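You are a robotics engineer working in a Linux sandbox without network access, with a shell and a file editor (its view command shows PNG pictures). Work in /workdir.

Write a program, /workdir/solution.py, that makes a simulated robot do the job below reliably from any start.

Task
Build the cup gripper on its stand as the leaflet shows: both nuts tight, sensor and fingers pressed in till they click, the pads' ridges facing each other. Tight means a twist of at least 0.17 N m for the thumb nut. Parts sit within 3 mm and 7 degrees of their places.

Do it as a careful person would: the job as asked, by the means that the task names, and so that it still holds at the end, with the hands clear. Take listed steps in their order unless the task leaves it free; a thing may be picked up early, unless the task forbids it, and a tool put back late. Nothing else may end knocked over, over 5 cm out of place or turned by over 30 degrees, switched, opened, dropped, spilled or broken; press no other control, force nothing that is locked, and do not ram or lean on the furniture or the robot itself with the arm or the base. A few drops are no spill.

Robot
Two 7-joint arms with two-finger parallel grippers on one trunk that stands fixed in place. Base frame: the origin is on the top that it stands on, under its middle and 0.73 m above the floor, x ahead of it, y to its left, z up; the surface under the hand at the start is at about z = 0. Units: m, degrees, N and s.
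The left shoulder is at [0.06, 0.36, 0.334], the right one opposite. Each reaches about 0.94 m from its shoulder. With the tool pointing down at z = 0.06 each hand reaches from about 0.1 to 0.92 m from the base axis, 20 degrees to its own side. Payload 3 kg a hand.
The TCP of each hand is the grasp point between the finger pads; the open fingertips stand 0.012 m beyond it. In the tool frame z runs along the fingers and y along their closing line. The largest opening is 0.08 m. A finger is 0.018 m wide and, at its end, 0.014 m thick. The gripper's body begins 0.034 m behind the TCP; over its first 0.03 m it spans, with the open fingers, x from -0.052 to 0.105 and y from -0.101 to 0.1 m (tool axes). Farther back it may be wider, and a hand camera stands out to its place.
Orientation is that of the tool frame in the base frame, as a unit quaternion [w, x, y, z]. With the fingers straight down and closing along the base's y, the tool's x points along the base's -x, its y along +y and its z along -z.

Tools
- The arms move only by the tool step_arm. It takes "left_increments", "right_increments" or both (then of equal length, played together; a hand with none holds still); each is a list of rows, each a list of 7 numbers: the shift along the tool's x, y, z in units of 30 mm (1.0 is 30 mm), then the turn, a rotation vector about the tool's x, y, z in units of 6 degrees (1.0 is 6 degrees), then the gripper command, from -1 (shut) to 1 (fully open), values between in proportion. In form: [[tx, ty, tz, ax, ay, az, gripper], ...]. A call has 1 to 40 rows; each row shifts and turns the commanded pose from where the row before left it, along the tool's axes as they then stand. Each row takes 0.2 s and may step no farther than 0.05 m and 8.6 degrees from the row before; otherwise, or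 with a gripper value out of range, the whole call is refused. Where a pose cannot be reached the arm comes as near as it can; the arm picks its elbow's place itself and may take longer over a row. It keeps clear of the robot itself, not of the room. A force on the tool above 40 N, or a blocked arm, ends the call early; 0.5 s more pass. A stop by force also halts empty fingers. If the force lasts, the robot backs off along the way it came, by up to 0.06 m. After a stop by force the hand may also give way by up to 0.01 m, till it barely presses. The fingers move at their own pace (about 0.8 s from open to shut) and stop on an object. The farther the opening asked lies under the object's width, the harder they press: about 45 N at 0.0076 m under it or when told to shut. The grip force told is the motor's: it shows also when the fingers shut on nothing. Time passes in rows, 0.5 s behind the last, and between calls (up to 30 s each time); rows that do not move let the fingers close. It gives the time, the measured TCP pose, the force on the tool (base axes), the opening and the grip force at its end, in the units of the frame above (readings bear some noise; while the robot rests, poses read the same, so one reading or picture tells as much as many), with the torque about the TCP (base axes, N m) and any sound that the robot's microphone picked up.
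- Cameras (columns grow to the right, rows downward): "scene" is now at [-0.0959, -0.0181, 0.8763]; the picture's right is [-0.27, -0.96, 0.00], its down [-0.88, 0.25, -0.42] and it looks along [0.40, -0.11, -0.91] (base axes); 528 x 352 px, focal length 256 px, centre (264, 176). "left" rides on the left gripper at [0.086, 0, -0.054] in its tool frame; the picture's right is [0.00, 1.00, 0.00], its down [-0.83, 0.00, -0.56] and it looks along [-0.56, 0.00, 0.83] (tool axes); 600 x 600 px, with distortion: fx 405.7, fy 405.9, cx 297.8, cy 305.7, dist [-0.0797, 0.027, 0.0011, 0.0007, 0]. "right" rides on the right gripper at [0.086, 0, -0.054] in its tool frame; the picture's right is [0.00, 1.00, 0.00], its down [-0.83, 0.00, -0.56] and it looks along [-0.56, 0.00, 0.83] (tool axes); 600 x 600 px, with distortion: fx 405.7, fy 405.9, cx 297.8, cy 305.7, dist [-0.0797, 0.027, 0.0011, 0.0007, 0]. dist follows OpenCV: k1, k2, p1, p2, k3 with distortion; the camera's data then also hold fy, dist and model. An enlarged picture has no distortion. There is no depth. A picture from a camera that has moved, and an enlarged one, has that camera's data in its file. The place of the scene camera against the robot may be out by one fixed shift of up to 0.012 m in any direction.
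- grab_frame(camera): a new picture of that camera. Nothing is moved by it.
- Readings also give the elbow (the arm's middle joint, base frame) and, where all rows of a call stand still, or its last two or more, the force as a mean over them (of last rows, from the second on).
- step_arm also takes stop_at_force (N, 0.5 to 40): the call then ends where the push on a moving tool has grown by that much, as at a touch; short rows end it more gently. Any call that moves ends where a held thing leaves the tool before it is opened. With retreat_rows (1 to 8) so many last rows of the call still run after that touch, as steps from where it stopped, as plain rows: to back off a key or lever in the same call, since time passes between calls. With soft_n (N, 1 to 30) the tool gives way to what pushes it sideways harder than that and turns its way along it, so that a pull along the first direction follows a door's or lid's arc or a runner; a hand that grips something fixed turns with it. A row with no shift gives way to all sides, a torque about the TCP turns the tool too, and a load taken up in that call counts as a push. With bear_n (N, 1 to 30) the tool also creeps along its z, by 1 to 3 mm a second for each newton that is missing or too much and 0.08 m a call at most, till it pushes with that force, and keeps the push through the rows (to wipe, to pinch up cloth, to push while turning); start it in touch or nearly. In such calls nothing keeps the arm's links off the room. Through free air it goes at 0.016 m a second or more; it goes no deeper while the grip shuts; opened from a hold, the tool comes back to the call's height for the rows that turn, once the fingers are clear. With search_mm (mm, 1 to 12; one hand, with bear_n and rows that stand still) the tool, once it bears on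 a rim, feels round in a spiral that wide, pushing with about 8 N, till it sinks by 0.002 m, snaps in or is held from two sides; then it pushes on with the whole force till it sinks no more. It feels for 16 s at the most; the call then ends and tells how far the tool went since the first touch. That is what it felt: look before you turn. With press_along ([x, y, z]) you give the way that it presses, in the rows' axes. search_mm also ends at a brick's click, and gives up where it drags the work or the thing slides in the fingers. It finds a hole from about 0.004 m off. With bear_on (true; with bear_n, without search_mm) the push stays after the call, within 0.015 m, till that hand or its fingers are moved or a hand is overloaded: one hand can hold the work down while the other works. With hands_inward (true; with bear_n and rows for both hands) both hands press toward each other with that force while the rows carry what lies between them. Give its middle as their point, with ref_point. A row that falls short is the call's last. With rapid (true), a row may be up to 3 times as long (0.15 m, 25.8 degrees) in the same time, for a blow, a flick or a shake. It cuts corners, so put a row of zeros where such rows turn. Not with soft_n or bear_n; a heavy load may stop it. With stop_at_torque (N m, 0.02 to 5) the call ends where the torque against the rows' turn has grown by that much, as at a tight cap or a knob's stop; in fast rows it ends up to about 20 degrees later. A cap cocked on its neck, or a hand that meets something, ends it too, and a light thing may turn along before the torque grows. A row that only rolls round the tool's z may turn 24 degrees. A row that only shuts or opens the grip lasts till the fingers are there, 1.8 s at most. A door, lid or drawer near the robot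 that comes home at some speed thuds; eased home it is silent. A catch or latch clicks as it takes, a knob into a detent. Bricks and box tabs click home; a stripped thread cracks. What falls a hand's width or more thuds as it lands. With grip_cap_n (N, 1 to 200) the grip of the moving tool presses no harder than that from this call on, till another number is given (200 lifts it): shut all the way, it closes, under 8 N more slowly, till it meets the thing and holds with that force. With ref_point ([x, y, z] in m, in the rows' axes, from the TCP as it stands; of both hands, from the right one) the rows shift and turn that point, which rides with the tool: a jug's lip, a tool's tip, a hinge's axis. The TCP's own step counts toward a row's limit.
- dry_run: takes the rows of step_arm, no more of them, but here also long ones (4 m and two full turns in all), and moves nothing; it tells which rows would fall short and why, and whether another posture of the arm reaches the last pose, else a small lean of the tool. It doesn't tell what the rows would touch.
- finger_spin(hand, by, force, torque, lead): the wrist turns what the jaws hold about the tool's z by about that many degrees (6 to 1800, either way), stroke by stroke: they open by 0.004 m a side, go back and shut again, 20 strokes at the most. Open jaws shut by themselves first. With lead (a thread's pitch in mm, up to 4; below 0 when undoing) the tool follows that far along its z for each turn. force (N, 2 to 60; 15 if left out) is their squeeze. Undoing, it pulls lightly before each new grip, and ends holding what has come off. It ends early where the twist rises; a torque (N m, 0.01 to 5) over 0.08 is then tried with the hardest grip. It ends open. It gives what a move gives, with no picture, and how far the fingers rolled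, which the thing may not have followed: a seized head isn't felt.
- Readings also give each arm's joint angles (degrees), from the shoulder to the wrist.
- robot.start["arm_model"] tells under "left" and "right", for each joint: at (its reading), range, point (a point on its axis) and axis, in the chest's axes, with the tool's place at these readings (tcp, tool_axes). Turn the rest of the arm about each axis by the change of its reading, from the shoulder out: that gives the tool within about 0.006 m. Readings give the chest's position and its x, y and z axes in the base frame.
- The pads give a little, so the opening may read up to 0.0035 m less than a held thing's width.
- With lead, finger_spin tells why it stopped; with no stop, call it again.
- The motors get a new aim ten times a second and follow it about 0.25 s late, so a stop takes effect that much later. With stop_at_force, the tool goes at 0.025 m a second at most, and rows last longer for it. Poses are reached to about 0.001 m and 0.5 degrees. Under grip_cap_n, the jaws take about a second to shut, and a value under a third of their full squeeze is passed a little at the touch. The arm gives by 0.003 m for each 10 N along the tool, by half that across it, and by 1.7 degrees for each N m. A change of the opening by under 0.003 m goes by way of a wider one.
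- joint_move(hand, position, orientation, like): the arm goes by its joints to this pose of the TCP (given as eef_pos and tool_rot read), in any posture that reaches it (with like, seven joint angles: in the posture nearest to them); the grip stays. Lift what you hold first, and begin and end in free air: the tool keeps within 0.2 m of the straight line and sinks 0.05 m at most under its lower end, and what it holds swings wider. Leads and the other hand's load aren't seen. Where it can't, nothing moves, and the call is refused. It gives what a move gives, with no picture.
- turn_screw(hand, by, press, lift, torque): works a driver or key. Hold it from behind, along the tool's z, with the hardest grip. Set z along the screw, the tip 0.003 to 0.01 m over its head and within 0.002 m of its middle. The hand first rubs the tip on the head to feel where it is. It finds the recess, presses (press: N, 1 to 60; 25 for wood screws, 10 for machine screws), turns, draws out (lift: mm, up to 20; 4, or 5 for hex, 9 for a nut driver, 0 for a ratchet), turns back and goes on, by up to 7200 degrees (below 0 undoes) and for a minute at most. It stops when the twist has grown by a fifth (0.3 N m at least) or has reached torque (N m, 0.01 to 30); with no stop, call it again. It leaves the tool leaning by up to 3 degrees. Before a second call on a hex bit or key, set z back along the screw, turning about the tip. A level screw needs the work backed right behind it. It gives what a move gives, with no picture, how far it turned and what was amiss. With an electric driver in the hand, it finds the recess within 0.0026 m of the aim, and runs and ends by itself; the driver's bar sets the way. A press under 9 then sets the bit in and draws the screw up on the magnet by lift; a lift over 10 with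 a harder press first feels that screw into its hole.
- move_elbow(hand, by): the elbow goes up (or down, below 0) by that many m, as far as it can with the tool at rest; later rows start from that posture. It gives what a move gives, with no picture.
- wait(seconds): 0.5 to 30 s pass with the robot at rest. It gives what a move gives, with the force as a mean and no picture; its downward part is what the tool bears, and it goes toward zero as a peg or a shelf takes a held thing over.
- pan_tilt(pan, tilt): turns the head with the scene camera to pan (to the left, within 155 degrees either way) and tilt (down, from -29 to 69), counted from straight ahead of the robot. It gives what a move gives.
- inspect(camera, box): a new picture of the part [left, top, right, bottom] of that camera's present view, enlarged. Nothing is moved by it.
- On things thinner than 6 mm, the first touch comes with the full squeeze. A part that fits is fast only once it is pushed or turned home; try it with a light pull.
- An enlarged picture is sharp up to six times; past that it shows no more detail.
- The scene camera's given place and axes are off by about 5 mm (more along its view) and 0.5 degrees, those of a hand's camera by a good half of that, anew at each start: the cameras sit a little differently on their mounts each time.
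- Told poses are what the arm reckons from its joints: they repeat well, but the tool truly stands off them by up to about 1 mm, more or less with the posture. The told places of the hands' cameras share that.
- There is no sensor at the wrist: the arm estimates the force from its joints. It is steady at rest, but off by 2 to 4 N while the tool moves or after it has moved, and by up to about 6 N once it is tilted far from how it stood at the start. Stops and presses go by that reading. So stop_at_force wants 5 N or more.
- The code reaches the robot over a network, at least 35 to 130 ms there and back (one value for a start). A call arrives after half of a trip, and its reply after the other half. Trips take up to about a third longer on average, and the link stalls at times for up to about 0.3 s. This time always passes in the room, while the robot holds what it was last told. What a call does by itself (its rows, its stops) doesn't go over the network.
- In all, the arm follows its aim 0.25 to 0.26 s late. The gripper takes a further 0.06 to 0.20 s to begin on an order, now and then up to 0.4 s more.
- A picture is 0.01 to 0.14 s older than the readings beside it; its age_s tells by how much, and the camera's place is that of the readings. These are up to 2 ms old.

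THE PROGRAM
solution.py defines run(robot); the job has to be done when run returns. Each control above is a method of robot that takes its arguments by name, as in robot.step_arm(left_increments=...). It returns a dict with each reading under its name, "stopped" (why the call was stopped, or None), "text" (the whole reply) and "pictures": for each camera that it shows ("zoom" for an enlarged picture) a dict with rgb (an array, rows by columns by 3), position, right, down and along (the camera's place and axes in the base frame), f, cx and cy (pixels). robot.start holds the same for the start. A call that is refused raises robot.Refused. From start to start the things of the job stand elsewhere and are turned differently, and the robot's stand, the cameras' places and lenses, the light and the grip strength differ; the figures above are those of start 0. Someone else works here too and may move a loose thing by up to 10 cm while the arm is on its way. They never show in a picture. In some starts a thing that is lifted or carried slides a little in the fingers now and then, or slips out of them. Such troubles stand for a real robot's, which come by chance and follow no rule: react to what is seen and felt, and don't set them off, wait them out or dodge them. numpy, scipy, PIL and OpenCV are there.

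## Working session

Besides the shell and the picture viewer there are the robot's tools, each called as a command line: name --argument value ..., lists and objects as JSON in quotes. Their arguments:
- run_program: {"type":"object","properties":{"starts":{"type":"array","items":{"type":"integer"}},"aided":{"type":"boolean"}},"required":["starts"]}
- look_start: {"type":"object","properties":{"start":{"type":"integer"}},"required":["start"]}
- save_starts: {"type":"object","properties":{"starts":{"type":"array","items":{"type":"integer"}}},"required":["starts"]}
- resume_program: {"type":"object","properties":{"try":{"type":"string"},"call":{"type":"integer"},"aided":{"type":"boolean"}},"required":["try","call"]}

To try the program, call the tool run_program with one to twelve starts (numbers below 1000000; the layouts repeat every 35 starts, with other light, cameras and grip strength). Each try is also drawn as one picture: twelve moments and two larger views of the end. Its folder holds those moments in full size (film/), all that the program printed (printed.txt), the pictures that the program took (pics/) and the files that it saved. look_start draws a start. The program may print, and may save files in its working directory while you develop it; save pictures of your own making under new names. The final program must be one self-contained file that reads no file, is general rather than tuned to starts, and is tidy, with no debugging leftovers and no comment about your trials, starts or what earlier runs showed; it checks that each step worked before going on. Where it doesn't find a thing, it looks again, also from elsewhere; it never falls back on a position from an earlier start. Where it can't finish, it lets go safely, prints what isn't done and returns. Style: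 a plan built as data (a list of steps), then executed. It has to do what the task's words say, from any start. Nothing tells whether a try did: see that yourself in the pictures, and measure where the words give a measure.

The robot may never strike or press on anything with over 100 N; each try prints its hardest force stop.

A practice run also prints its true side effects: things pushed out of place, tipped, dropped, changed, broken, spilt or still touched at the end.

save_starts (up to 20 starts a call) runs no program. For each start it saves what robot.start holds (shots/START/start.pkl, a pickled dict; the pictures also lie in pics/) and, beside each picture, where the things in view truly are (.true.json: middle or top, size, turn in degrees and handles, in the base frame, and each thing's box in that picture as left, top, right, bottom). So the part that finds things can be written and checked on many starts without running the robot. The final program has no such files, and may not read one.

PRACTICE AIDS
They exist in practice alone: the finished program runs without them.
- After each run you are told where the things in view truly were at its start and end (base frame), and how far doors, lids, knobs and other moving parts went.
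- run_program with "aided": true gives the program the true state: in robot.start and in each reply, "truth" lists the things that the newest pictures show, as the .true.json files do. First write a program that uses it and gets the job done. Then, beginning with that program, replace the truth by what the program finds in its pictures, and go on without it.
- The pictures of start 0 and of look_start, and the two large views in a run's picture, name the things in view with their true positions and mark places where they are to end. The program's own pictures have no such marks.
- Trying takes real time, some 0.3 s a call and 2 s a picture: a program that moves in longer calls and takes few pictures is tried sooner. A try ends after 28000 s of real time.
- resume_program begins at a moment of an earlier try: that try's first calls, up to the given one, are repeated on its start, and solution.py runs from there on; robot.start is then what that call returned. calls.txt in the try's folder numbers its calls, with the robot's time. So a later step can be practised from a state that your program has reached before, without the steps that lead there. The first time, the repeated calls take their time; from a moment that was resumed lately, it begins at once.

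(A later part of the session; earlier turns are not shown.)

```bash
cd /workdir && cat src/75_builder.py src/80_plan.py devhook.py x.py off.py dev.py
```

```text
# ---------------------------------------------------------------- building

ATTEMPTS = 10
NUDGES = [(0, 0), (0.9, 0), (-0.9, 0), (0, 0.9), (0, -0.9)]


class Builder(Surveyor):
    """Takes parts from the table and fits them."""

    def __init__(self, robot):
        super().__init__(robot)
        self.failures = []

    # ---- choosing

    def options(self, parts, tilts, skews=(0,), more=()):
        found = [grasp for part in parts
                 for grasp in grasps(part, {arm: self.table.obstacles(arm, part, more) for arm in self.arms}, tilts, skews)]
        return [grasp for grasp in found
                if not any(arm is grasp.arm and near(tool, grasp.tool, 15, 10) for arm, tool in self.failures)]

    def detour(self, grasp):
        """What it costs to get the hand there."""
        way = offset(grasp.arm.aim, backed(grasp.tool, STAND_OFF))
        return 20 * (grasp.arm is not self.active) + 15 * (norm(way[:3]) > 15 or norm(way[3:]) > 10) + norm(way[3:]) / 30

    def direct_grasp(self, parts, step, seats, tiers=TILTS):
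        """The best grasp with which one of the parts can go straight to a seat; or None."""
        obstacles = {arm: self.table.obstacles(arm, parts[0] if len(parts) == 1 else None) for arm in self.arms}
        for tilts in tiers:
            rated = [(grasp.cost + fitting.cost + self.detour(grasp), grasp) for grasp in self.options(parts, tilts)
                     for fitting in [best_fitting(grasp.arm, grasp.load, step, seats, self.table.stand, obstacles[grasp.arm])]
                     if fitting]
            if rated:
                return min(rated, key=lambda pair: pair[0])[1]
        return None

    def any_grasp(self, parts):
        for skews, tilts in itertools.product(SKEWS, TILTS):
            found = self.options(parts, tilts, skews)
            if found:
                return min(found, key=lambda grasp: grasp.cost + self.detour(grasp))
        return None

    def candidates(self, kind, count):
        """The likeliest things of that kind. Looks for them again where none is known."""
        for lookouts, arm in itertools.product((LOOKOUTS, MORE_LOOKOUTS), self.arms):
            if not self.table.of_kind(kind):
                self.sweep(arm, lookouts)
        if not self.table.of_kind(kind):
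            raise Setback(f"no {kind} is to be seen")
        return self.table.of_kind(kind)[:count]

    # ---- picking

    def pick(self, choose):
        """Takes a part with the grasp that `choose` gives, which is asked again after each look. Gives the arm."""
        grasp = choose()
        for _ in range(5):
            if grasp is None:
                break
            arm, stand_off = grasp.arm, backed(grasp.tool, STAND_OFF)
            trace("grasp", arm.name, listing([grasp.part]), describe(grasp.tool), grasp.skew, grasp.opening, round(grasp.cost))  # dev
            try:
                self.travel(arm, stand_off, grasp.opening)
                self.look_round(arm)
                grasp = choose()
                if grasp and grasp.arm is arm and near(backed(grasp.tool, STAND_OFF), stand_off, 12, 10):
                    self.take(grasp)
                    return arm
            except Setback:
                self.failures.append((arm, backed(stand_off, -STAND_OFF)))
                raise
        raise Setback("no way to take the part was found")

    def take(self, grasp):
        arm, part, table = grasp.arm, grasp.part, self.table
        period, in_hand = LOOKS[part.kind].period, inv(part.pose) @ grasp.tool
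        spread = (4, 4, 1, 0, 0, 6 if period else 0) if part.pose[2, 2] > 0.9 else (4, 4, 4, 4, 4, 0)
        others = [thing.solid for thing in table.loose if thing is not part and gap(thing.pose, part.pose) < 150]
        first = arm.look(part.corners, 12), table.screens(arm) + others
        seen = pin_down(first[0], part.kind, part.pose, period, first[1], 4, (-4, -2, 0, 2, 4) if period else (0,))
        show("first", first[0], [seen], first[1])  # dev
        if seen.score < LIKELY:
            table.loose.remove(part)
            raise Setback(f"the {part.kind} is not where it seemed")
        part.pose, arm.opening = fit([first], part.shape, seen.pose, spread), grasp.opening
        tool = part.pose @ in_hand
        if not (arm.move(backed(tool, 50)) and arm.move(backed(tool, 6), stop_at_force=12)
                and arm.move(tool, stride=2, stop_at_force=10)):
            raise Setback(f"the fingers met something on the way to the {part.kind}")
        second = arm.look(part.corners), table.screens(arm) + others
        pose = fit([first, second], part.shape, part.pose, spread)
        show("second", second[0], [Thing(part.kind, pose)], second[1])  # dev
        if edge_score(second[0], part.shape, pose, second[1]) < 0.25:
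            raise Setback(f"the {part.kind} is not between the fingers")
        arm.set_opening(0)
        table.loose.remove(part)
        view, screens = arm.look(part.corners, 8), table.screens(arm) + others
        yaws = np.arange(-4 - max(-grasp.skew, 0), 4.1 + max(grasp.skew, 0), 2) if period else (0,)
        guesses = search(view, part.shape, [turned(pose, part.shape, yaw) for yaw in yaws], FLAT, 2 + abs(grasp.skew) / 5, 0.5, screens)
        held = fit([(view, screens)], part.shape, guesses[0][1] if guesses else pose, np.minimum(spread, (2, 2, 0.1, 9, 9, 3)))
        show("held", view, [Thing(part.kind, held)], screens)  # dev
        arm.load = Load(part.kind, inv(arm.pose) @ held, edge_score(view, part.shape, held, screens), grasp.grip)
        arm.load.bias = inv(arm.load.pose) @ self.sight_load(arm, view, others)[0]
        trace("  took", round(seen.score, 2), "12", offset(part.pose, pose)[[0, 1, 2, 5]], "shut", offset(pose, held)[[0, 1, 5]], "w", round(arm.width, 1),  # dev
              "held", offset(inv(in_hand), arm.load.pose), "bias", offset(np.eye(4), arm.load.bias), round(arm.load.score, 2))  # dev
        if not self.still_holds(arm):
            raise Setback(f"the fingers missed the {part.kind}")
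        path = way_out(arm.aim, part.kind)
        if not (arm.move(path[0], stride=5) and arm.move(path[-1], stride=20)):
            raise Setback(f"the {part.kind} did not come up")

    @staticmethod
    def still_holds(arm):
        return arm.width > arm.load.grip.width - 5

    @staticmethod
    def sight_load(arm, view, screens=()):
        """The pose in the tool's frame at which the picture shows the load, and how well."""
        load, screens = arm.load, arm.screens()[:1] + list(screens)
        shape = Group([(load.shape, load.pose @ load.bias)])
        pose = fit([(view, screens)], shape, arm.pose, (1, 0.4, 1, 0.7, 2, 0.7), (1, 0.7, 0.5, 0.35, 0.35))
        if edge_score(view, shape, pose, screens) < 0.85 * load.score:
            poses = [arm.pose @ twist((0, 0, 0, 0, pitch, 0)) for pitch in np.arange(-30, 30.1, 2.5)]
            guesses = [fit([(view, screens)], shape, guess, (3, 0.4, 3, 0.7, 5, 0.7))
                       for _, guess in search(view, shape, poses, arm.pose[:3, ::2].T[:2], 9, 0.75, screens)]
            pose = max([pose] + guesses, key=lambda guess: edge_score(view, shape, guess, screens))
        return inv(arm.pose) @ pose @ load.pose @ load.bias, edge_score(view, shape, pose, screens)

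    def check_load(self, arm, view=None):
        """Looks whether the part is still in the jaws, and where it has slid to."""
        load = arm.load
        if not self.still_holds(arm):
            raise Setback(f"the {load.kind} slipped out")
        view = view or arm.look(load.seen_from(arm.pose).corners, 10)
        seen, score = self.sight_load(arm, view)
        trace("  load", offset(np.eye(4), seen @ inv(load.bias) @ inv(load.pose)), round(score, 2))  # dev
        if score > 0.5 * load.score:
            load.pose = seen @ inv(load.bias)
        show("load", view, [load.seen_from(arm.pose)], arm.screens()[:1])  # dev

    # ---- putting down

    def free_place(self, arm, step=None, seats=()):
        """A pose on the table at which the arm can leave its load: if a step is given, one from which it can be fitted."""
        load, table = arm.load, self.table
        obstacles = table.obstacles(arm)
        space = cKDTree(obstacles.points[:, :2]).query(PLACES)[0] - load.shape.radius
        costs = norm(PLACES - arm.aim[:2, 3], axis=1) - 5 * np.minimum(space, 70)
        rest = resting(load.shape, arm.aim @ load.pose)
        for i in np.argsort(costs):
            if space[i] < 15 - load.shape.radius / 3 or norm(PLACES[i] - table.stand[:2, 3]) < 200:
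                continue
            for yaw in sorted(range(-150, 181, 30), key=abs):
                part = Thing(load.kind, level(*PLACES[i], 0, yaw) @ rest, 1.0)
                tool = part.pose @ inv(load.pose)
                if (strain(arm, obstacles, tool, backed(tool, STAND_OFF + 10)) < 30
                        and obstacles.room(part.solid) >= PLENTY
                        and all(obstacles.hand_room(backed(tool, way), load.grip.width + 14) > 5 for way in (0, 35, 70))
                        and (step is None or self.direct_grasp([part], step, seats, [(0,)]))):
                    return part
        return None

    def put_down(self, arm, step=None, seats=()):
        """Leaves the load at a free place on the table."""
        self.check_load(arm)
        for _ in range(3):
            part = self.free_place(arm, step, seats) or self.free_place(arm)
            if part is None:
                break
            trace("  put", listing([part]))  # dev
            self.travel(arm, way_out(part.pose @ inv(arm.load.pose), None)[-1])
            self.look_round(arm)
            self.check_load(arm)
            tool = part.pose @ inv(arm.load.pose)
            if self.table.obstacles(arm).hand_room(tool, arm.load.grip.width + 10, arm.load) > 1:
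                if arm.move(*way_out(tool, None)[:0:-1], stride=20) and arm.move(lifted(tool, 6), stop_at_force=12):
                    arm.move(lifted(tool, -0.5), stride=1, stop_at_force=6)
                if abs(arm.pose[2, 3] - tool[2, 3]) < 3:
                    self.let_go(arm, 10)
                    self.table.loose.append(part)
                    return
        raise Setback(f"no place was found for the {arm.load.kind}")

    @staticmethod
    def let_go(arm, slack=RELEASE):
        arm.set_opening(arm.load.grip.width + slack)
        arm.load = None
        arm.move(backed(arm.aim, 15), stride=4)
        arm.move(backed(arm.aim, 50), stride=20)

    # ---- fitting

    def aim_at(self, arm, step, seat):
        """Brings the load over the seat. Gives the seat's pose as the camera shows it from there."""
        table = self.table
        above = lifted(table.stand @ seat, step.entry + 30) @ inv(arm.load.pose)
        asides = [frame(way * table.stand[:3, 1]) @ above for way in (-55, 55, 0)]
        self.travel(arm, min(asides, key=lambda pose: strain(arm, table.obstacles(arm), pose) + 99 * (pose is asides[2])))
        self.check_load(arm)
        whole = Group([thing.solid for thing in table.built])
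        views = [(arm.look(apply(table.stand, whole.corners)), arm.screens())]
        table.stand = fit(views, whole, table.stand, (2, 2, 1, 0.1, 0.1, 0.5))
        show("aside", views[0][0], table.assembly, views[0][1])  # dev
        hover = lifted(table.stand @ seat, step.entry + 5) @ inv(arm.load.pose)
        if not (arm.move(lifted(hover, 25), lifted(hover, 10)) and arm.move(hover, stride=4, stop_at_force=12)):
            raise Setback(f"the {step.kind} met something above its seat")
        corners = np.vstack([apply(table.stand @ seat, arm.load.shape.corners), arm.load.seen_from(arm.pose).corners])
        view = arm.look(corners, 12)
        self.check_load(arm, view)
        views.append((view, arm.screens()))
        table.stand = fit(views, whole, table.stand, (1, 1, 1, 0.1, 0.1, 0.5), (0.7, 0.5, 0.35, 0.35))
        base = min((thing for thing in table.built if thing.kind == step.onto), key=lambda thing: gap(thing.pose, seat))
        others = [thing.seen_from(table.stand).solid for thing in table.built if thing is not base]
        pose = fit([(view, screens + others) for view, screens in views], base.shape, table.stand @ base.pose,
                   (0.7, 0.7, 0, 0, 0, 0.7), (0.7, 0.5, 0.35, 0.35))
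        trace("  aim stand", describe(table.stand, 2), "base", offset(table.stand @ base.pose, pose)[[0, 1, 5]])  # dev
        show("hover", view, [Thing(base.kind, pose)], views[1][1] + others)  # dev
        return pose @ inv(base.seat) @ seat

    def lower(self, arm, step, seat, drop):
        """Lowers the load into the seat, till it is `drop` above it. Tells whether it got there."""
        tool = seat @ inv(arm.load.pose)
        if not arm.settle(lifted(tool, step.entry + 2)):
            return False
        aim = lifted(arm.aim, -step.entry - 2)
        if arm.move(lifted(aim, max(step.entry - 5, drop + 0.3)), stride=1.5, stop_at_force=14):
            trace("  entered", offset(tool, arm.pose), arm.force)  # dev
            if step.entry - 5 > drop:
                arm.move(lifted(aim, drop + 0.3), stride=4 if step.entry > 25 else 1.5, stop_at_force=14)
        trace("  lowered", offset(tool, arm.pose), arm.force, sound(arm))  # dev
        return arm.pose[2, 3] - tool[2, 3] < drop + step.snap + 1.8

    def fit_load(self, arm, step, seats):
        """Fits the load and lets go of it. Gives its seat, or None where it cannot be fitted as it is held."""
        for nudge in NUDGES:
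            fitting = best_fitting(arm, arm.load, step, seats, self.table.stand, self.table.obstacles(arm))
            if fitting is None:
                return None
            trace("  fitting", describe(fitting.seat), fitting.drop, round(fitting.cost))  # dev
            seat = frame((*self.table.stand[:2, :2] @ nudge, 0)) @ self.aim_at(arm, step, fitting.seat)
            if self.lower(arm, step, seat, fitting.drop):
                checkpoint(self, "lowered", locals())  # dev
                if step.fasten:
                    step.fasten(self, arm, step, seat)
                self.let_go(arm)
                return fitting.seat
            arm.move(lifted(seat, step.entry + 15) @ inv(arm.load.pose), stride=5)
        return None

    def verify(self, arm, step, seat):
        """Looks whether the part sits in its seat, and if so counts it as built."""
        table, shape = self.table, SHAPES[step.kind]
        whole = Group([thing.solid for thing in table.built])
        view = arm.look(apply(table.stand @ seat, shape.corners), 35)
        stand = fit([(view, arm.screens() + [(shape, table.stand @ seat)])], whole, table.stand, (0.7, 0.7, 0.4, 0.1, 0.1, 0.3))
        screens = arm.screens() + [thing.seen_from(stand).solid for thing in table.built]
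        pose = fit([(view, screens)], shape, stand @ seat, (1, 1, 1, 0.5, 0.5, 2 if LOOKS[step.kind].period > 90 else 0))
        miss, score = offset(stand @ seat, pose), edge_score(view, shape, pose, screens)
        trace("  seat", miss, round(score, 2), "stand", offset(table.stand, stand))  # dev
        show("seat", view, [Thing(step.kind, pose)], screens)  # dev
        if score < 0.25 or norm(miss[:3]) > 2.5:
            raise Setback(f"the {step.kind} does not show in its seat")
        table.built.append(Built(step.kind, seat @ level(miss[0], miss[1], 0, miss[5]), seat=seat))

    def open_seats(self, step):
        return [seat for seat in step.seats
                if not any(thing.kind == step.kind and gap(thing.seat, seat) < 5 for thing in self.table.built)]

    def recover(self):
        """Brings the working hand into free air, after a setback."""
        arm = self.active
        if arm and arm.load and not self.still_holds(arm):
            arm.load = None
        if arm and arm.aim[2, 3] < 200:
            arm.move(backed(arm.aim, 40), stride=10, stop_at_force=20)

    def add_part(self, step):
        """Fetches one part of the step and fits it, or else leaves it where it is easier to take."""
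        seats = self.open_seats(step)

        def choose():
            parts = self.candidates(step.kind, len(seats))
            return self.direct_grasp(parts, step, seats) or self.any_grasp(parts)

        arm = self.active if self.active and self.active.load else self.pick(choose)
        seat = self.fit_load(arm, step, seats)
        if seat is None:
            self.put_down(arm, step, seats)
        else:
            self.verify(arm, step, seat)

    def carry_out(self, step):
        for _ in range(ATTEMPTS):
            if not self.open_seats(step):
                self.wanted.discard(step.kind)
                return
            checkpoint(self, step.kind)  # dev
            try:
                self.add_part(step)
            except Setback as setback:
                print(f"{step.name}: {setback}")
                fail_fast(setback)  # dev
                self.recover()
        raise Setback("it did not work after many attempts")
# -------------------------------------------------------------------- plan

@dataclass(frozen=True)
class Step:
    """One picture of the leaflet.

    seats:  where its parts go, in the stand's frame (x along the rods)
    onto:   the part that guides them in
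    entry:  how far above its seat a part meets that guide
    drop:   how far it may slide down by itself, where the hand cannot follow
    snap:   the last bit of the way, which takes `fasten`
    lean:   how far from upright the hand may be
    rolls:  the turns of the hand that must be within reach"""
    name: str
    kind: str
    seats: list
    onto: str
    entry: float
    drop: float = 2
    snap: float = 0
    fasten: object = None
    lean: float = 26
    rolls: tuple = ()


def pair(x, z):
    return [level(-x, 0, z), level(x, 0, z, 180)]


PLAN = [
    Step("adapter disc", "disc", [level(z=28)], "stand", entry=87, drop=50, lean=14),
    Step("light ring", "ring", [level(z=40)], "stand", entry=75, drop=38, lean=14),
    Step("motor block", "motor", [level(z=50)], "stand", entry=65, drop=12),
    Step("rail housing", "rail", [level(z=80)], "stand", entry=35),
    Step("pinion", "pinion", [level(z=88)], "motor", entry=10, drop=7),
    Step("toothed slides", "slide", pair(50, 88), "rail", entry=11),
    Step("end stops", "stop", pair(72.5, 88), "rail", entry=11),
    Step("cover plate", "cover", [level(z=99)], "stand", entry=16),
    Step("thumb nuts", "nut", pair(ROD, 109), "stand", entry=6, snap=6, lean=3),
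    Step("cup sensor", "sensor", [level(z=100.5)], "cover", entry=8.5, lean=50),
    Step("fingers", "finger", pair(50, 94), "slide", entry=16),
    Step("cup pads", "pad", pair(50, 135), "finger", entry=31),
]


def run(robot):
    builder = Builder(robot)
    builder.survey()
    for step in PLAN:
        builder.carry_out(step)
    builder.park()

# ---- dev hooks
import pickle,os,sys,time,traceback
np.set_printoptions(precision=2,suppress=True,linewidth=220)
DEV=dict(n=0,calls=0,fast=False,resume=None,t=0,after=None,keep=False)
LOG=open('log.txt','w')
def trace(*a): print('%4d'%DEV['t'],*a,file=LOG,flush=True)
def listing(T): return ' '.join('%s(%d,%d,%d|%.2f)'%(t.kind,*t.pose[:2,3],yaw_of(t.pose),t.score) for t in T)
def describe(P,n=0):
    if P[2,2]<0: return '[%d %d %d yaw %d tilt %d]'%(*P[:3,3],np.degrees(np.arctan2(-P[0,1],P[1,1])),np.degrees(np.arcsin(P[2,0])))
    return str(np.round([*P[:3,3],yaw_of(P)],n))
def sound(arm): return [l for l in arm.text.split('\n') if 'sound' in l.lower() or 'hear' in l.lower()]
def show(tag,view,things,screens=()):
    im=(255*(view.rgb[:,:,::-1]/255.)**.7).astype('u1').copy()
    for k,t in enumerate(things):
        px=view.outline(t.shape,t.pose,list(screens)+[o.solid for o in things if o is not t and len(things)<20 and tag=='aside'])[1]
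        for u,v in px: cv2.circle(im,(int(round(u*16)),int(round(v*16))),12,(255,0,255),-1,cv2.LINE_AA,4)
        if tag=='round' and len(px): cv2.putText(im,'%s %.2f'%(t.kind,t.score),tuple(int(c) for c in px.mean(0)),0,.45,(0,255,255),1,cv2.LINE_AA)
    DEV['n']+=1; name='o%03d_%s_%s'%(DEV['n'],tag,things[0].kind if tag not in('round','aside') else '')
    cv2.imwrite(name+'.jpg',im); trace('   #',name)
    if tag!='round' or DEV['keep']: pickle.dump((dict(jpg=cv2.imencode('.png' if DEV['keep'] else '.jpg',view.rgb,[1,95])[1],f=view.f,cx=view.centre[0]+.5,cy=view.centre[1]+.5),view.pose,[(t.kind,t.pose) for t in things],[(next((k for k in SHAPES if SHAPES[k] is b),None) or ('trunk' if b in TRUNK.values() else float(2*b.solids[0].outline[:,1].max())),p) for b,p in screens]),open(name+'.pkl','wb'))
class Counted:
    def __init__(s,robot): s.r=robot; s.start=robot.start; s.Refused=robot.Refused
    def __getattr__(s,name):
        def f(**k):
            DEV['calls']+=1; r=getattr(s.r,name)(**k); DEV['t']=r.get('time',DEV['t']); return r
        return f
def flat(x):
    if isinstance(x,Thing): return ('T',type(x).__name__,{k:flat(v) for k,v in vars(x).items()})
    if isinstance(x,Grip): return ('G',vars(x))
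    return [flat(y) for y in x] if isinstance(x,list) else x
def unflat(x):
    if isinstance(x,tuple) and x[0]=='T': return globals()[x[1]](**{k:unflat(v) for k,v in x[2].items()})
    if isinstance(x,tuple) and x[0]=='G': return Grip(**x[1])
    return [unflat(y) for y in x] if isinstance(x,list) else x
def checkpoint(b,tag,loc=None):
    for a in b.arms: a.call('wait',seconds=.5) if a is b.active and tag=='lowered' else None
    trace('== checkpoint',tag,'call',DEV['calls'])
    pickle.dump(dict(table={k:flat(v) for k,v in vars(b.table).items()},arms=[{k:flat(v) for k,v in vars(a).items() if k not in('robot','chain','reply')} for a in b.arms],
      active=b.active and b.active.name,wanted=b.wanted,model=DEV['start'],seat=loc and loc.get('seat'),fseat=loc and loc['fitting'].seat),open('state%d.pkl'%DEV['calls'],'wb'))
    if DEV.get('until')==tag or DEV.get('until')==(tag,loc and loc['step'].kind): raise SystemExit
def fail_fast(e):
    trace('SETBACK',e)
    if DEV['fast']: raise SystemExit
def restore(robot):
    run_,call=DEV['resume']; S=pickle.load(open('/workdir/runs/%s/state%d.pkl'%(run_,call),'rb')); now=robot.start
    robot.start=DEV['start']=S['model']; b=Builder(robot); DEV['calls']=call
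    vars(b.table).update({k:unflat(v) for k,v in S['table'].items()})
    for a,d in zip(b.arms,S['arms']): vars(a).update({k:unflat(v) for k,v in d.items()})
    b.active=next((a for a in b.arms if a.name==S['active']),None); b.wanted=S['wanted']; b.S=S
    return b
real_run=run
def run(robot):
    robot=Counted(robot); DEV['start']={k:v for k,v in robot.start.items() if k!='truth'}
    try:
        if not DEV['resume']: return real_run(robot)
        b=restore(robot)
        if DEV['after']: DEV['after'](b)
        for step in PLAN: b.carry_out(step)
        b.park()
    except SystemExit: pass
    finally: trace('end',DEV['calls'])
DEV.update(fast=True,keep=True,until=('lowered','nut'),resume=('015_start0',103))
# offline access to a checkpoint: b=state(run,call)
import os,types,pickle
os.chdir('/tmp'); src=open('/workdir/lib.py').read()+open('/workdir/devhook.py').read(); exec(src); os.chdir('/workdir')
def state(run_,call):
    DEV['resume']=(run_,call); return restore(types.SimpleNamespace(start=None,Refused=ValueError))
def shot(path):
    p,pose,things,sc=pickle.load(open(path,'rb')); p['rgb']=cv2.imdecode(p['jpg'],1)
    return View(p,pose),[Thing(k,P) for k,P in things],[(SHAPES[k] if k in SHAPES else TRUNK['left'] if k=='trunk' else jaws(round(-k)),P) for k,P in sc]
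import json,cv2,numpy as np
np.set_printoptions(precision=2,suppress=True,linewidth=170)
def load(path):
    d=json.load(open(path[:-4]+'.json')); d={k:(np.array(v) if isinstance(v,list) else v) for k,v in d.items()}
    d['rgb']=cv2.imread(path)[:,:,::-1].copy(); return d
def ray(p,u,v):
    d=p['along']+p['right']*(u-p['cx'])/p['f']+p['down']*(v-p['cy'])/p['f']; return d/np.linalg.norm(d)
def onz(p,u,v,z):
    d=ray(p,u,v); return (p['position']+d*(z-p['position'][2])/d[2])*1000
def tri(*obs):
    A=np.zeros((3,3));b=np.zeros(3)
    for p,u,v in obs:
        d=ray(p,u,v);M=np.eye(3)-np.outer(d,d);A+=M;b+=M@p['position']
    return np.linalg.solve(A,b)*1000
def mkview(path):
    import lib
    p=load(path); return lib.View(p,lib.frame(p['position']*1000,np.c_[p['right'],p['down'],p['along']]))
def draw(view,items,gam=0.7,screens=(),k=1):
    im=(255*(view.rgb[:,:,::-1]/255.)**gam).astype('u1').copy()
    if k!=1: im=cv2.resize(im,None,fx=k,fy=k,interpolation=cv2.INTER_CUBIC)
    for shape,pose in items:
        _,px,_=view.outline(shape,pose,screens)
        for u,v in (px+.5)*k-.5: cv2.circle(im,(int(round(u*16)),int(round(v*16))),14,(255,0,255),-1,cv2.LINE_AA,4)
    return im
def tile(ims,cols,out):
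    H=max(i.shape[0] for i in ims); W=max(i.shape[1] for i in ims)
    ims=[cv2.copyMakeBorder(i,0,H-i.shape[0],0,W-i.shape[1],0) for i in ims]
    while len(ims)%cols: ims.append(np.zeros_like(ims[0]))
    cv2.imwrite(out,np.vstack([np.hstack(ims[i:i+cols]) for i in range(0,len(ims),cols)]))
def refine(build,theta,views,poses,spread,iters=(0.7,0.5,0.35,0.3,0.3),tprior=1.0,screens=None):
    """build(**theta)->Shape; one free pose per view (with prior `spread` round the given)"""
    import lib
    from numpy.linalg import inv
    names=list(theta); th=np.array([theta[k] for k in names],float); th0=th.copy(); p0=list(poses); poses=list(poses); n=len(names)
    for reach in iters:
        S=build(**dict(zip(names,th))); alts=[]
        for k in range(n):
            alts.append([(e,build(**dict(zip(names,th+e*np.eye(n)[k])))) for e in (1e-4,-1e-4)])
        H=np.eye(n+6*len(views))*1e-9; g=np.zeros(len(H)); H[:n,:n]+=np.eye(n)/tprior**2; g[:n]+=(th0-th)/tprior**2
        for i,(v,P) in enumerate(zip(views,poses)):
            sc=screens[i] if screens else ()
            pts,px,nr=v.outline(S,P,sc); A,_,b=lib.edge_equations(v,S,P,sc,reach)
            if not len(b): continue
            r=max(1.5,reach*v.scale(lib.apply(P,S.middle))); way,w=v.nearest_edges(px,nr,r); w=np.sqrt(w/(1+(2.5*way/r)**2))*2/r
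            J=np.zeros((len(b),n))
            for k in range(n):
                for e,S2 in alts[k]:
                    px2=v.outline(S2,P,sc)[1]
                    if len(px2)==len(px) and abs(px2-px).max()<.05: J[:,k]=np.sum((px2-px)*nr,1)/e*w; break
            idx=np.r_[np.arange(n),n+6*i+np.arange(6)]; M=.3*np.c_[J,A]
            H[np.ix_(idx,idx)]+=M.T@M; g[idx]+=M.T@(.3*b)
            k=1/np.maximum(spread,1e-4)**2; H[idx[n:],idx[n:]]+=k; g[idx[n:]]+=k*lib.offset(P,p0[i])
        d=np.linalg.solve(H,g); th+=d[:n]; poses=[P@lib.twist(d[n+6*i:n+6*i+6]) for i,P in enumerate(poses)]
    sd=np.sqrt(np.diag(inv(H))[:n])
    print(' '.join('%s=%.2f(%.2f)'%x for x in zip(names,th,sd)))
    return dict(zip(names,th)),poses
```

```bash
cd /workdir && ls runs | tr '\n' ' '; ls v | tr '\n' ' '; ls runs/016_start0 | tr '\n' ' '; grep -v '  #' runs/016_start0/log.txt | tail -60; cat runs/016_start0/calls.txt | tail -5
```

```text
003_start0 004_start0 005_start0 006_start0 006_start20 007_start0 008_start0 008_start1 008_start10 008_start11 008_start2 008_start3 008_start4 008_start5 008_start6 008_start7 008_start8 008_start9 009_start12 009_start13 009_start14 009_start15 009_start16 009_start17 009_start18 009_start19 009_start20 009_start21 009_start22 009_start23 010_start24 010_start25 010_start26 010_start27 010_start28 010_start29 010_start30 010_start31 010_start32 010_start33 010_start34 011_start0 011_start35 011_start70 012_start0 013_start0 014_start0 015_start0 016_start0 a.png a0.png a1.png b.png cal_fit.pkl col.pkl det0.pkl det1.pkl det34.pkl lay0.png lay1.png lay2.png layouts.pkl r0.txt r1.txt stands.pkl calls.txt film film.png log.txt o001_round_.jpg o001_round_.pkl o002_first_disc.jpg o002_first_disc.pkl o003_second_disc.jpg o003_second_disc.pkl o004_held_disc.jpg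 o004_held_disc.pkl o005_load_disc.jpg o005_load_disc.pkl o006_aside_.jpg o006_aside_.pkl o007_load_disc.jpg o007_load_disc.pkl o008_hover_stand.jpg o008_hover_stand.pkl o009_seat_disc.jpg o009_seat_disc.pkl o010_round_.jpg o010_round_.pkl o011_first_ring.jpg o011_first_ring.pkl o012_second_ring.jpg o012_second_ring.pkl o013_held_ring.jpg o013_held_ring.pkl o014_load_ring.jpg o014_load_ring.pkl o015_aside_.jpg o015_aside_.pkl o016_load_ring.jpg o016_load_ring.pkl o017_hover_stand.jpg o017_hover_stand.pkl o018_seat_ring.jpg o018_seat_ring.pkl o019_round_.jpg o019_round_.pkl o020_first_motor.jpg o020_first_motor.pkl o021_second_motor.jpg o021_second_motor.pkl o022_held_motor.jpg o022_held_motor.pkl o023_load_motor.jpg o023_load_motor.pkl o024_aside_.jpg o024_aside_.pkl o025_load_motor.jpg o025_load_motor.pkl o026_hover_stand.jpg o026_hover_stand.pkl o027_seat_motor.jpg o027_seat_motor.pkl o028_round_.jpg o028_round_.pkl o029_first_rail.jpg o029_first_rail.pkl o030_second_rail.jpg o030_second_rail.pkl o031_held_rail.jpg o031_held_rail.pkl o032_load_rail.jpg o032_load_rail.pkl o033_aside_.jpg o033_aside_.pkl o034_load_rail.jpg o034_load_rail.pkl o035_hover_stand.jpg o035_hover_stand.pkl o036_seat_rail.jpg o036_seat_rail.pkl o037_round_.jpg o037_round_.pkl o038_round_.jpg o038_round_.pkl o039_round_.jpg o039_round_.pkl o040_round_.jpg o040_round_.pkl o041_round_.jpg o041_round_.pkl o042_round_.jpg o042_round_.pkl o043_round_.jpg o043_round_.pkl o044_round_.jpg o044_round_.pkl o045_round_.jpg o045_round_.pkl o046_round_.jpg o046_round_.pkl o047_round_.jpg o047_round_.pkl o048_round_.jpg o048_round_.pkl o049_round_.jpg o049_round_.pkl o050_round_.jpg o050_round_.pkl o051_round_.jpg o051_round_.pkl o052_round_.jpg o052_round_.pkl o053_first_pinion.jpg o053_first_pinion.pkl o054_second_pinion.jpg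 o054_second_pinion.pkl o055_held_pinion.jpg o055_held_pinion.pkl pics printed.txt solution.py state103.pkl state135.pkl state140.pkl state175.pkl state180.pkl state216.pkl state221.pkl state253.pkl state258.pkl  180    miss [-0.28  0.46 -0.34  0.1   0.02 -0.22]
 181    miss [-0.26  0.49  0.18 -0.07  0.07  0.27]
 182    miss [-0.05 -0.41  0.02 -0.07  0.07  0.27]
 184   entered [ 16.98   0.38 -79.94   0.01  -0.05   0.23] [ 0.1  0.8 -0.2]
 187   lowered [  8.02   0.32 -38.4    0.01  -0.05   0.23] [-0.9  0.6 -0.9] []
 188 == checkpoint lowered call 135
 192   seat [-0.21 -0.27 -0.21 -0.18  0.11 -0.83] 0.95 stand [-0.38  0.09  0.01  0.02  0.04  0.01]
 192 == checkpoint ring call 140
 192 grasp left ring(121,-136,16|0.71) [121 -136 14 yaw 121 tilt 0] 0 72.0 3
 229   took 0.92 12 [-0.07  0.07 -0.24  0.09] shut [-0.04 -0.04  0.17] w 56.8 held [ 0.25 -0.21  0.09 -0.   -0.16  0.34] bias [ 0.05 -0.29  0.24 -0.14 -0.02 -0.06] 0.97
 231   fitting [ 0.  0. 40.  0.] 28.0 56
 239   load [-0.23 -0.06  0.14 -0.09  0.08 -0.02] 0.96
 243   load [-0.01 -0.01  0.04 -0.03 -0.02 -0.03] 0.94
 243   aim stand [ 359.64 -149.55    0.12   90.08] base [-0.   -0.09  0.02]
 244    miss [ 0.33  0.06  0.1  -0.05 -0.09  0.1 ]
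 244    miss [-0.66 -0.1   0.1  -0.05 -0.09  0.1 ]
 245    miss [ 0.48 -0.11 -0.1  -0.05 -0.09  0.1 ]
 246    miss [ 0.38 -0.13  0.   -0.05 -0.09  0.1 ]
 248   entered [  0.77  -0.12 -69.9    0.11  -0.37   0.46] [-1.2  0.2  0.9]
 251   lowered [  0.43  -0.14 -28.2    0.11  -0.37   0.46] [-0.4  0.   1.5] []
 252 == checkpoint lowered call 175
 257   seat [ 0.07 -0.45 -0.1  -0.24 -0.   -0.29] 0.95 stand [ 0.22 -0.27  0.16  0.03 -0.03  0.04]
 257 == checkpoint motor call 180
 257 grasp right motor(263,142,90|0.68) [263 142 31 yaw -29 tilt 0] 0 72.0 3
 293   took 0.99 12 [ 0.02  0.17  0.29 -0.02] shut [ 1.22 -0.55 -0.06] w 57.6 held [ 0.92  1.72  0.03  0.14  0.08 -0.07] bias [ 0.01 -0.11  0.07 -0.32  0.    0.02] 0.97
 296   fitting [  0.   0.  50. 180.] 0.0 8
 304   load [-0.26  0.02  0.12  0.06  0.23 -0.04] 0.92
 307   load [-0.19  0.01  0.05  0.1   0.07  0.03] 0.93
 307   aim stand [ 359.77 -148.95   -0.25   89.8 ] base [-0.05  0.06  0.02]
 308    miss [-0.27  0.18  0.21  0.01 -0.16 -0.15]
 309    miss [-0.09  0.31 -0.49  0.01 -0.16 -0.15]
 310    miss [-0.17  0.35 -0.09  0.24  0.25 -0.15]
 311    miss [-0.22  0.26  0.61 -0.1  -0.14  0.32]
 313   entered [ -0.47   0.8  -60.    -0.01   0.16   0.15] [-0.2  0.1 -1.9]
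 317   lowered [-0.64  0.24 -0.5   0.07  0.02  0.15] [ 3.4  1.9 -1.9] []
 318 == checkpoint lowered call 216
 322   seat [-0.18 -0.67 -0.12  0.19 -0.07 -0.05] 0.94 stand [-0.31 -0.45  0.01 -0.    0.04  0.02]
 322 == checkpoint rail call 221
 322 grasp right rail(370,50,112|0.62) [370 50 15 yaw 112 tilt 0] 0 66.0 3
 337   took 0.67 12 [ 0.17 -0.14 -0.14 -0.09] shut [ 0.61 -0.71  0.09] w 51.8 held [ 1.21 -0.14  0.35 -0.03 -0.16  0.43] bias [ 0.05  0.    0.05  0.08 -0.21 -0.07] 0.63
 339   fitting [ 0.  0. 80.  0.] 0.0 8
 343   load [ 0.   -0.02  0.07 -0.21 -0.1   0.13] 0.65
 347   load [-0.01 -0.02 -0.01 -0.07 -0.05  0.01] 0.61
 347   aim stand [ 359.43 -147.72   -1.86   89.91] base [ 0.19 -0.01 -0.  ]
 348    miss [-0.04  0.51  0.05  0.27 -0.13 -0.11]
 349    miss [-0.05 -0.59 -0.24 -0.21 -0.13 -0.11]
 349    miss [-0.44  0.42 -0.15 -0.13  0.44 -0.03]
 350    miss [ 0.45 -0.28  0.46 -0.29 -0.21 -0.03]
 352   entered [  0.39  -0.5  -30.35  -0.36   0.05   0.11] [-0.5  1.1 -0.6]
 355   lowered [ 0.14 -0.52 -1.05 -0.36  0.05  0.03] [-0.5  0.1  1.2] []
 356 == checkpoint lowered call 253
 360   seat [-0.42  0.21  0.08  0.01 -0.21  0.2 ] 0.53 stand [-0.19 -0.54  0.18  0.01 -0.   -0.05]
 360 == checkpoint pinion call 258
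 360 grasp right pinion(384,297,15|0.32) [384 297 17 yaw 90 tilt 0] 0 30.0 3
 368 grasp left pinion(382,296,-1|0.39) [382 298 20 yaw 88 tilt 24] 0 30.0 42
 411 grasp left pinion(382,296,0|0.36) [382 296 17 yaw 0 tilt 0] 0 30.0 18
 423 grasp left pinion(382,295,15|0.37) [384 295 20 yaw 0 tilt 24] 0 30.0 30
 439   took 0.75 12 [-0.07 -0.07  0.64  0.31] shut [ 0.  0. -0.] w 0.0 held [ 0.19 -0.22 -0.47 -0.08  0.03  0.1 ] bias [ 0. -0.  0.  0. -0. -0.] 0.0
 439 SETBACK the fingers missed the pinion
 439 end 310
306 437.3 s wait
307 437.4 s inspect
308 438.6 s step_arm
309 439.7 s wait
310 439.8 s inspect
```

View /workdir/start0/pics/000_scene.png

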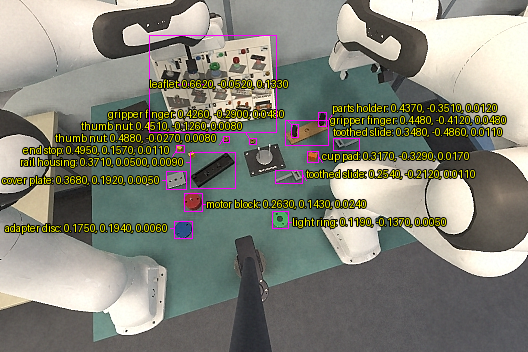

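```bash
cd /workdir && cat mont.py && python3 mont.py v/a.png 3 520 1.0 runs/016_start0/o037*.jpg runs/016_start0/o050*.jpg runs/016_start0/o052*.jpg runs/016_start0/o053*.jpg runs/016_start0/o054*.jpg runs/016_start0/o055*.jpg; ls runs/003_start0/pics runs/004_start0/pics | head -60
```

```text
import sys,cv2,numpy as np,glob
# mont.py out cols size gamma files...
out,cols,size,gam=sys.argv[1],int(sys.argv[2]),int(sys.argv[3]),float(sys.argv[4])
ims=[]
for f in sys.argv[5:]:
    im=cv2.imread(f); k=size/max(im.shape[:2]); im=cv2.resize(im,None,fx=k,fy=k,interpolation=cv2.INTER_AREA if k<1 else cv2.INTER_CUBIC)
    im=(255*(im/255.)**gam).astype(np.uint8)
    cv2.putText(im,f.split('/')[-1][:-4],(3,14),0,0.5,(0,255,255),1); ims.append(im)
H=max(i.shape[0] for i in ims); W=max(i.shape[1] for i in ims)
ims=[cv2.copyMakeBorder(i,0,H-i.shape[0],0,W-i.shape[1],0) for i in ims]
while len(ims)%cols: ims.append(np.zeros_like(ims[0]))
cv2.imwrite(out,np.vstack([np.hstack(ims[i:i+cols]) for i in range(0,len(ims),cols)]))
runs/003_start0/pics:
000_left.json
000_left.png
000_right.json
000_right.png
000_scene.json
000_scene.png
001_zoom.json
001_zoom.png
002_zoom.json
002_zoom.png
003_zoom.json
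003_zoom.png
004_zoom.json
004_zoom.png
005_zoom.json
005_zoom.png
006_zoom.json
006_zoom.png
007_zoom.json
007_zoom.png
008_zoom.json
008_zoom.png
009_zoom.json
009_zoom.png
010_zoom.json
010_zoom.png
011_zoom.json
011_zoom.png
012_zoom.json
012_zoom.png
013_zoom.json
013_zoom.png
014_zoom.json
014_zoom.png

runs/004_start0/pics:
000_left.json
000_left.png
000_right.json
000_right.png
000_scene.json
000_scene.png
004_left.json
004_left.png
005_zoom.json
005_zoom.png
006_zoom.json
006_zoom.png
007_zoom.json
007_zoom.png
012_left.json
012_left.png
```

View /workdir/v/a.png

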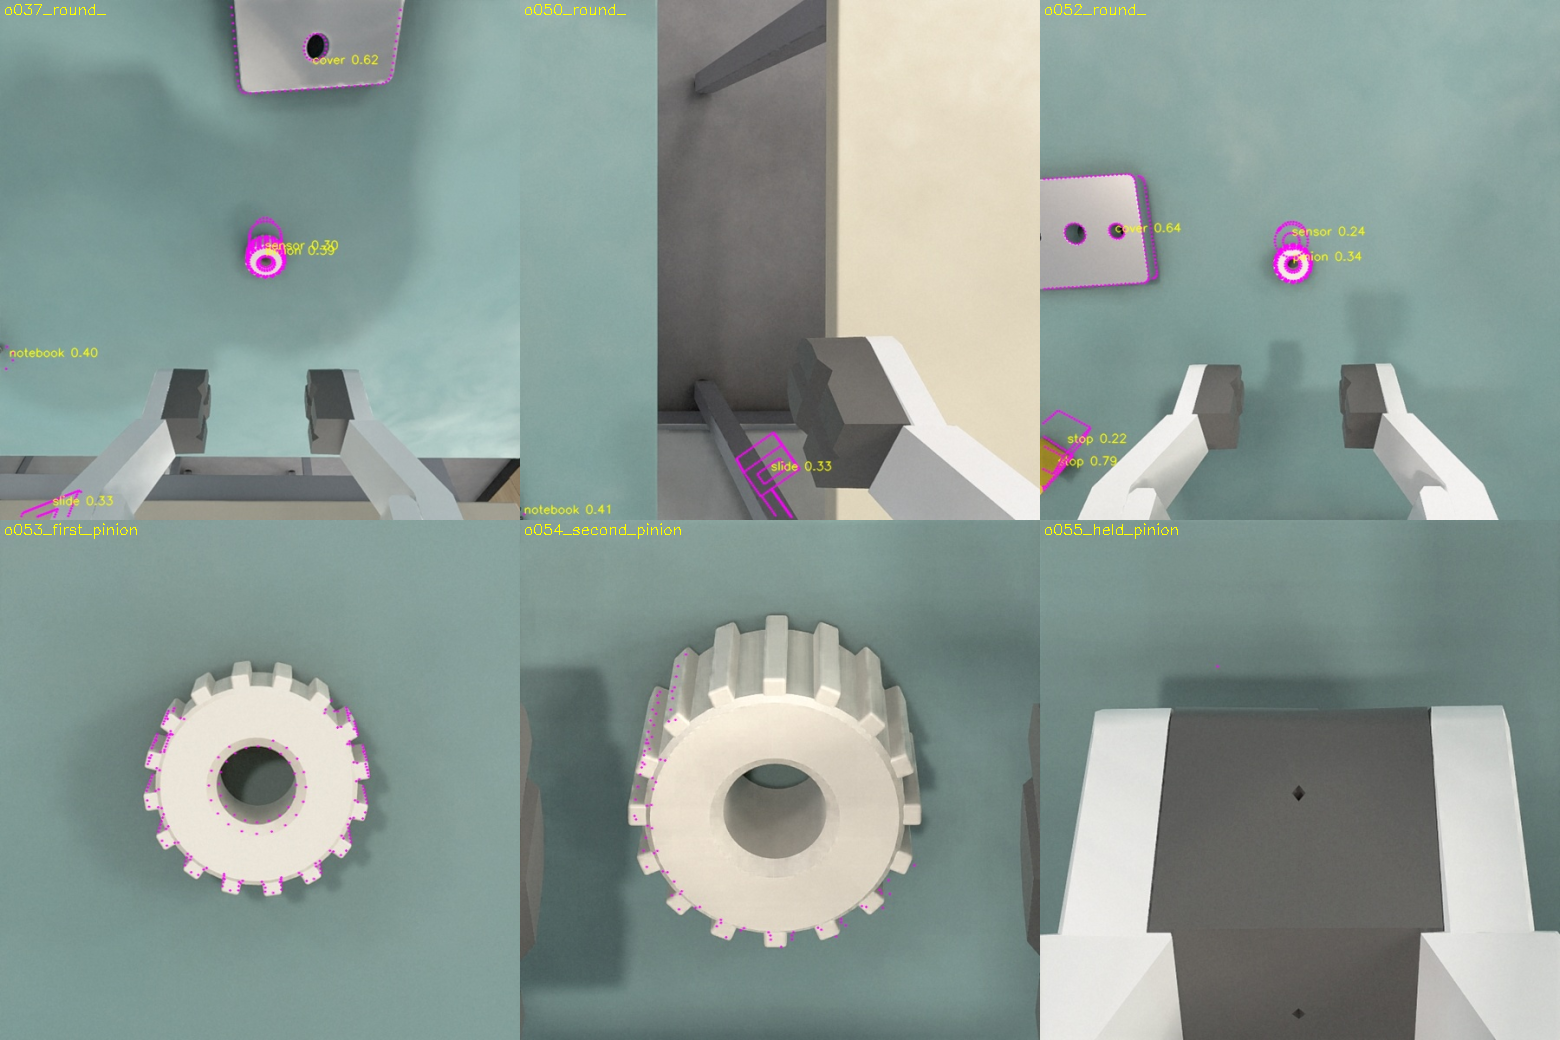

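```bash
cd /workdir && python3 mont.py v/a.png 4 390 1.0 runs/003_start0/pics/0{01,02,03,04,05,06,07,08,09,10,11,12}_zoom.png; python3 mont.py v/b.png 3 600 1.0 runs/004_start0/pics/0{05,06,07}_zoom.png
```

```text
(no output)
```

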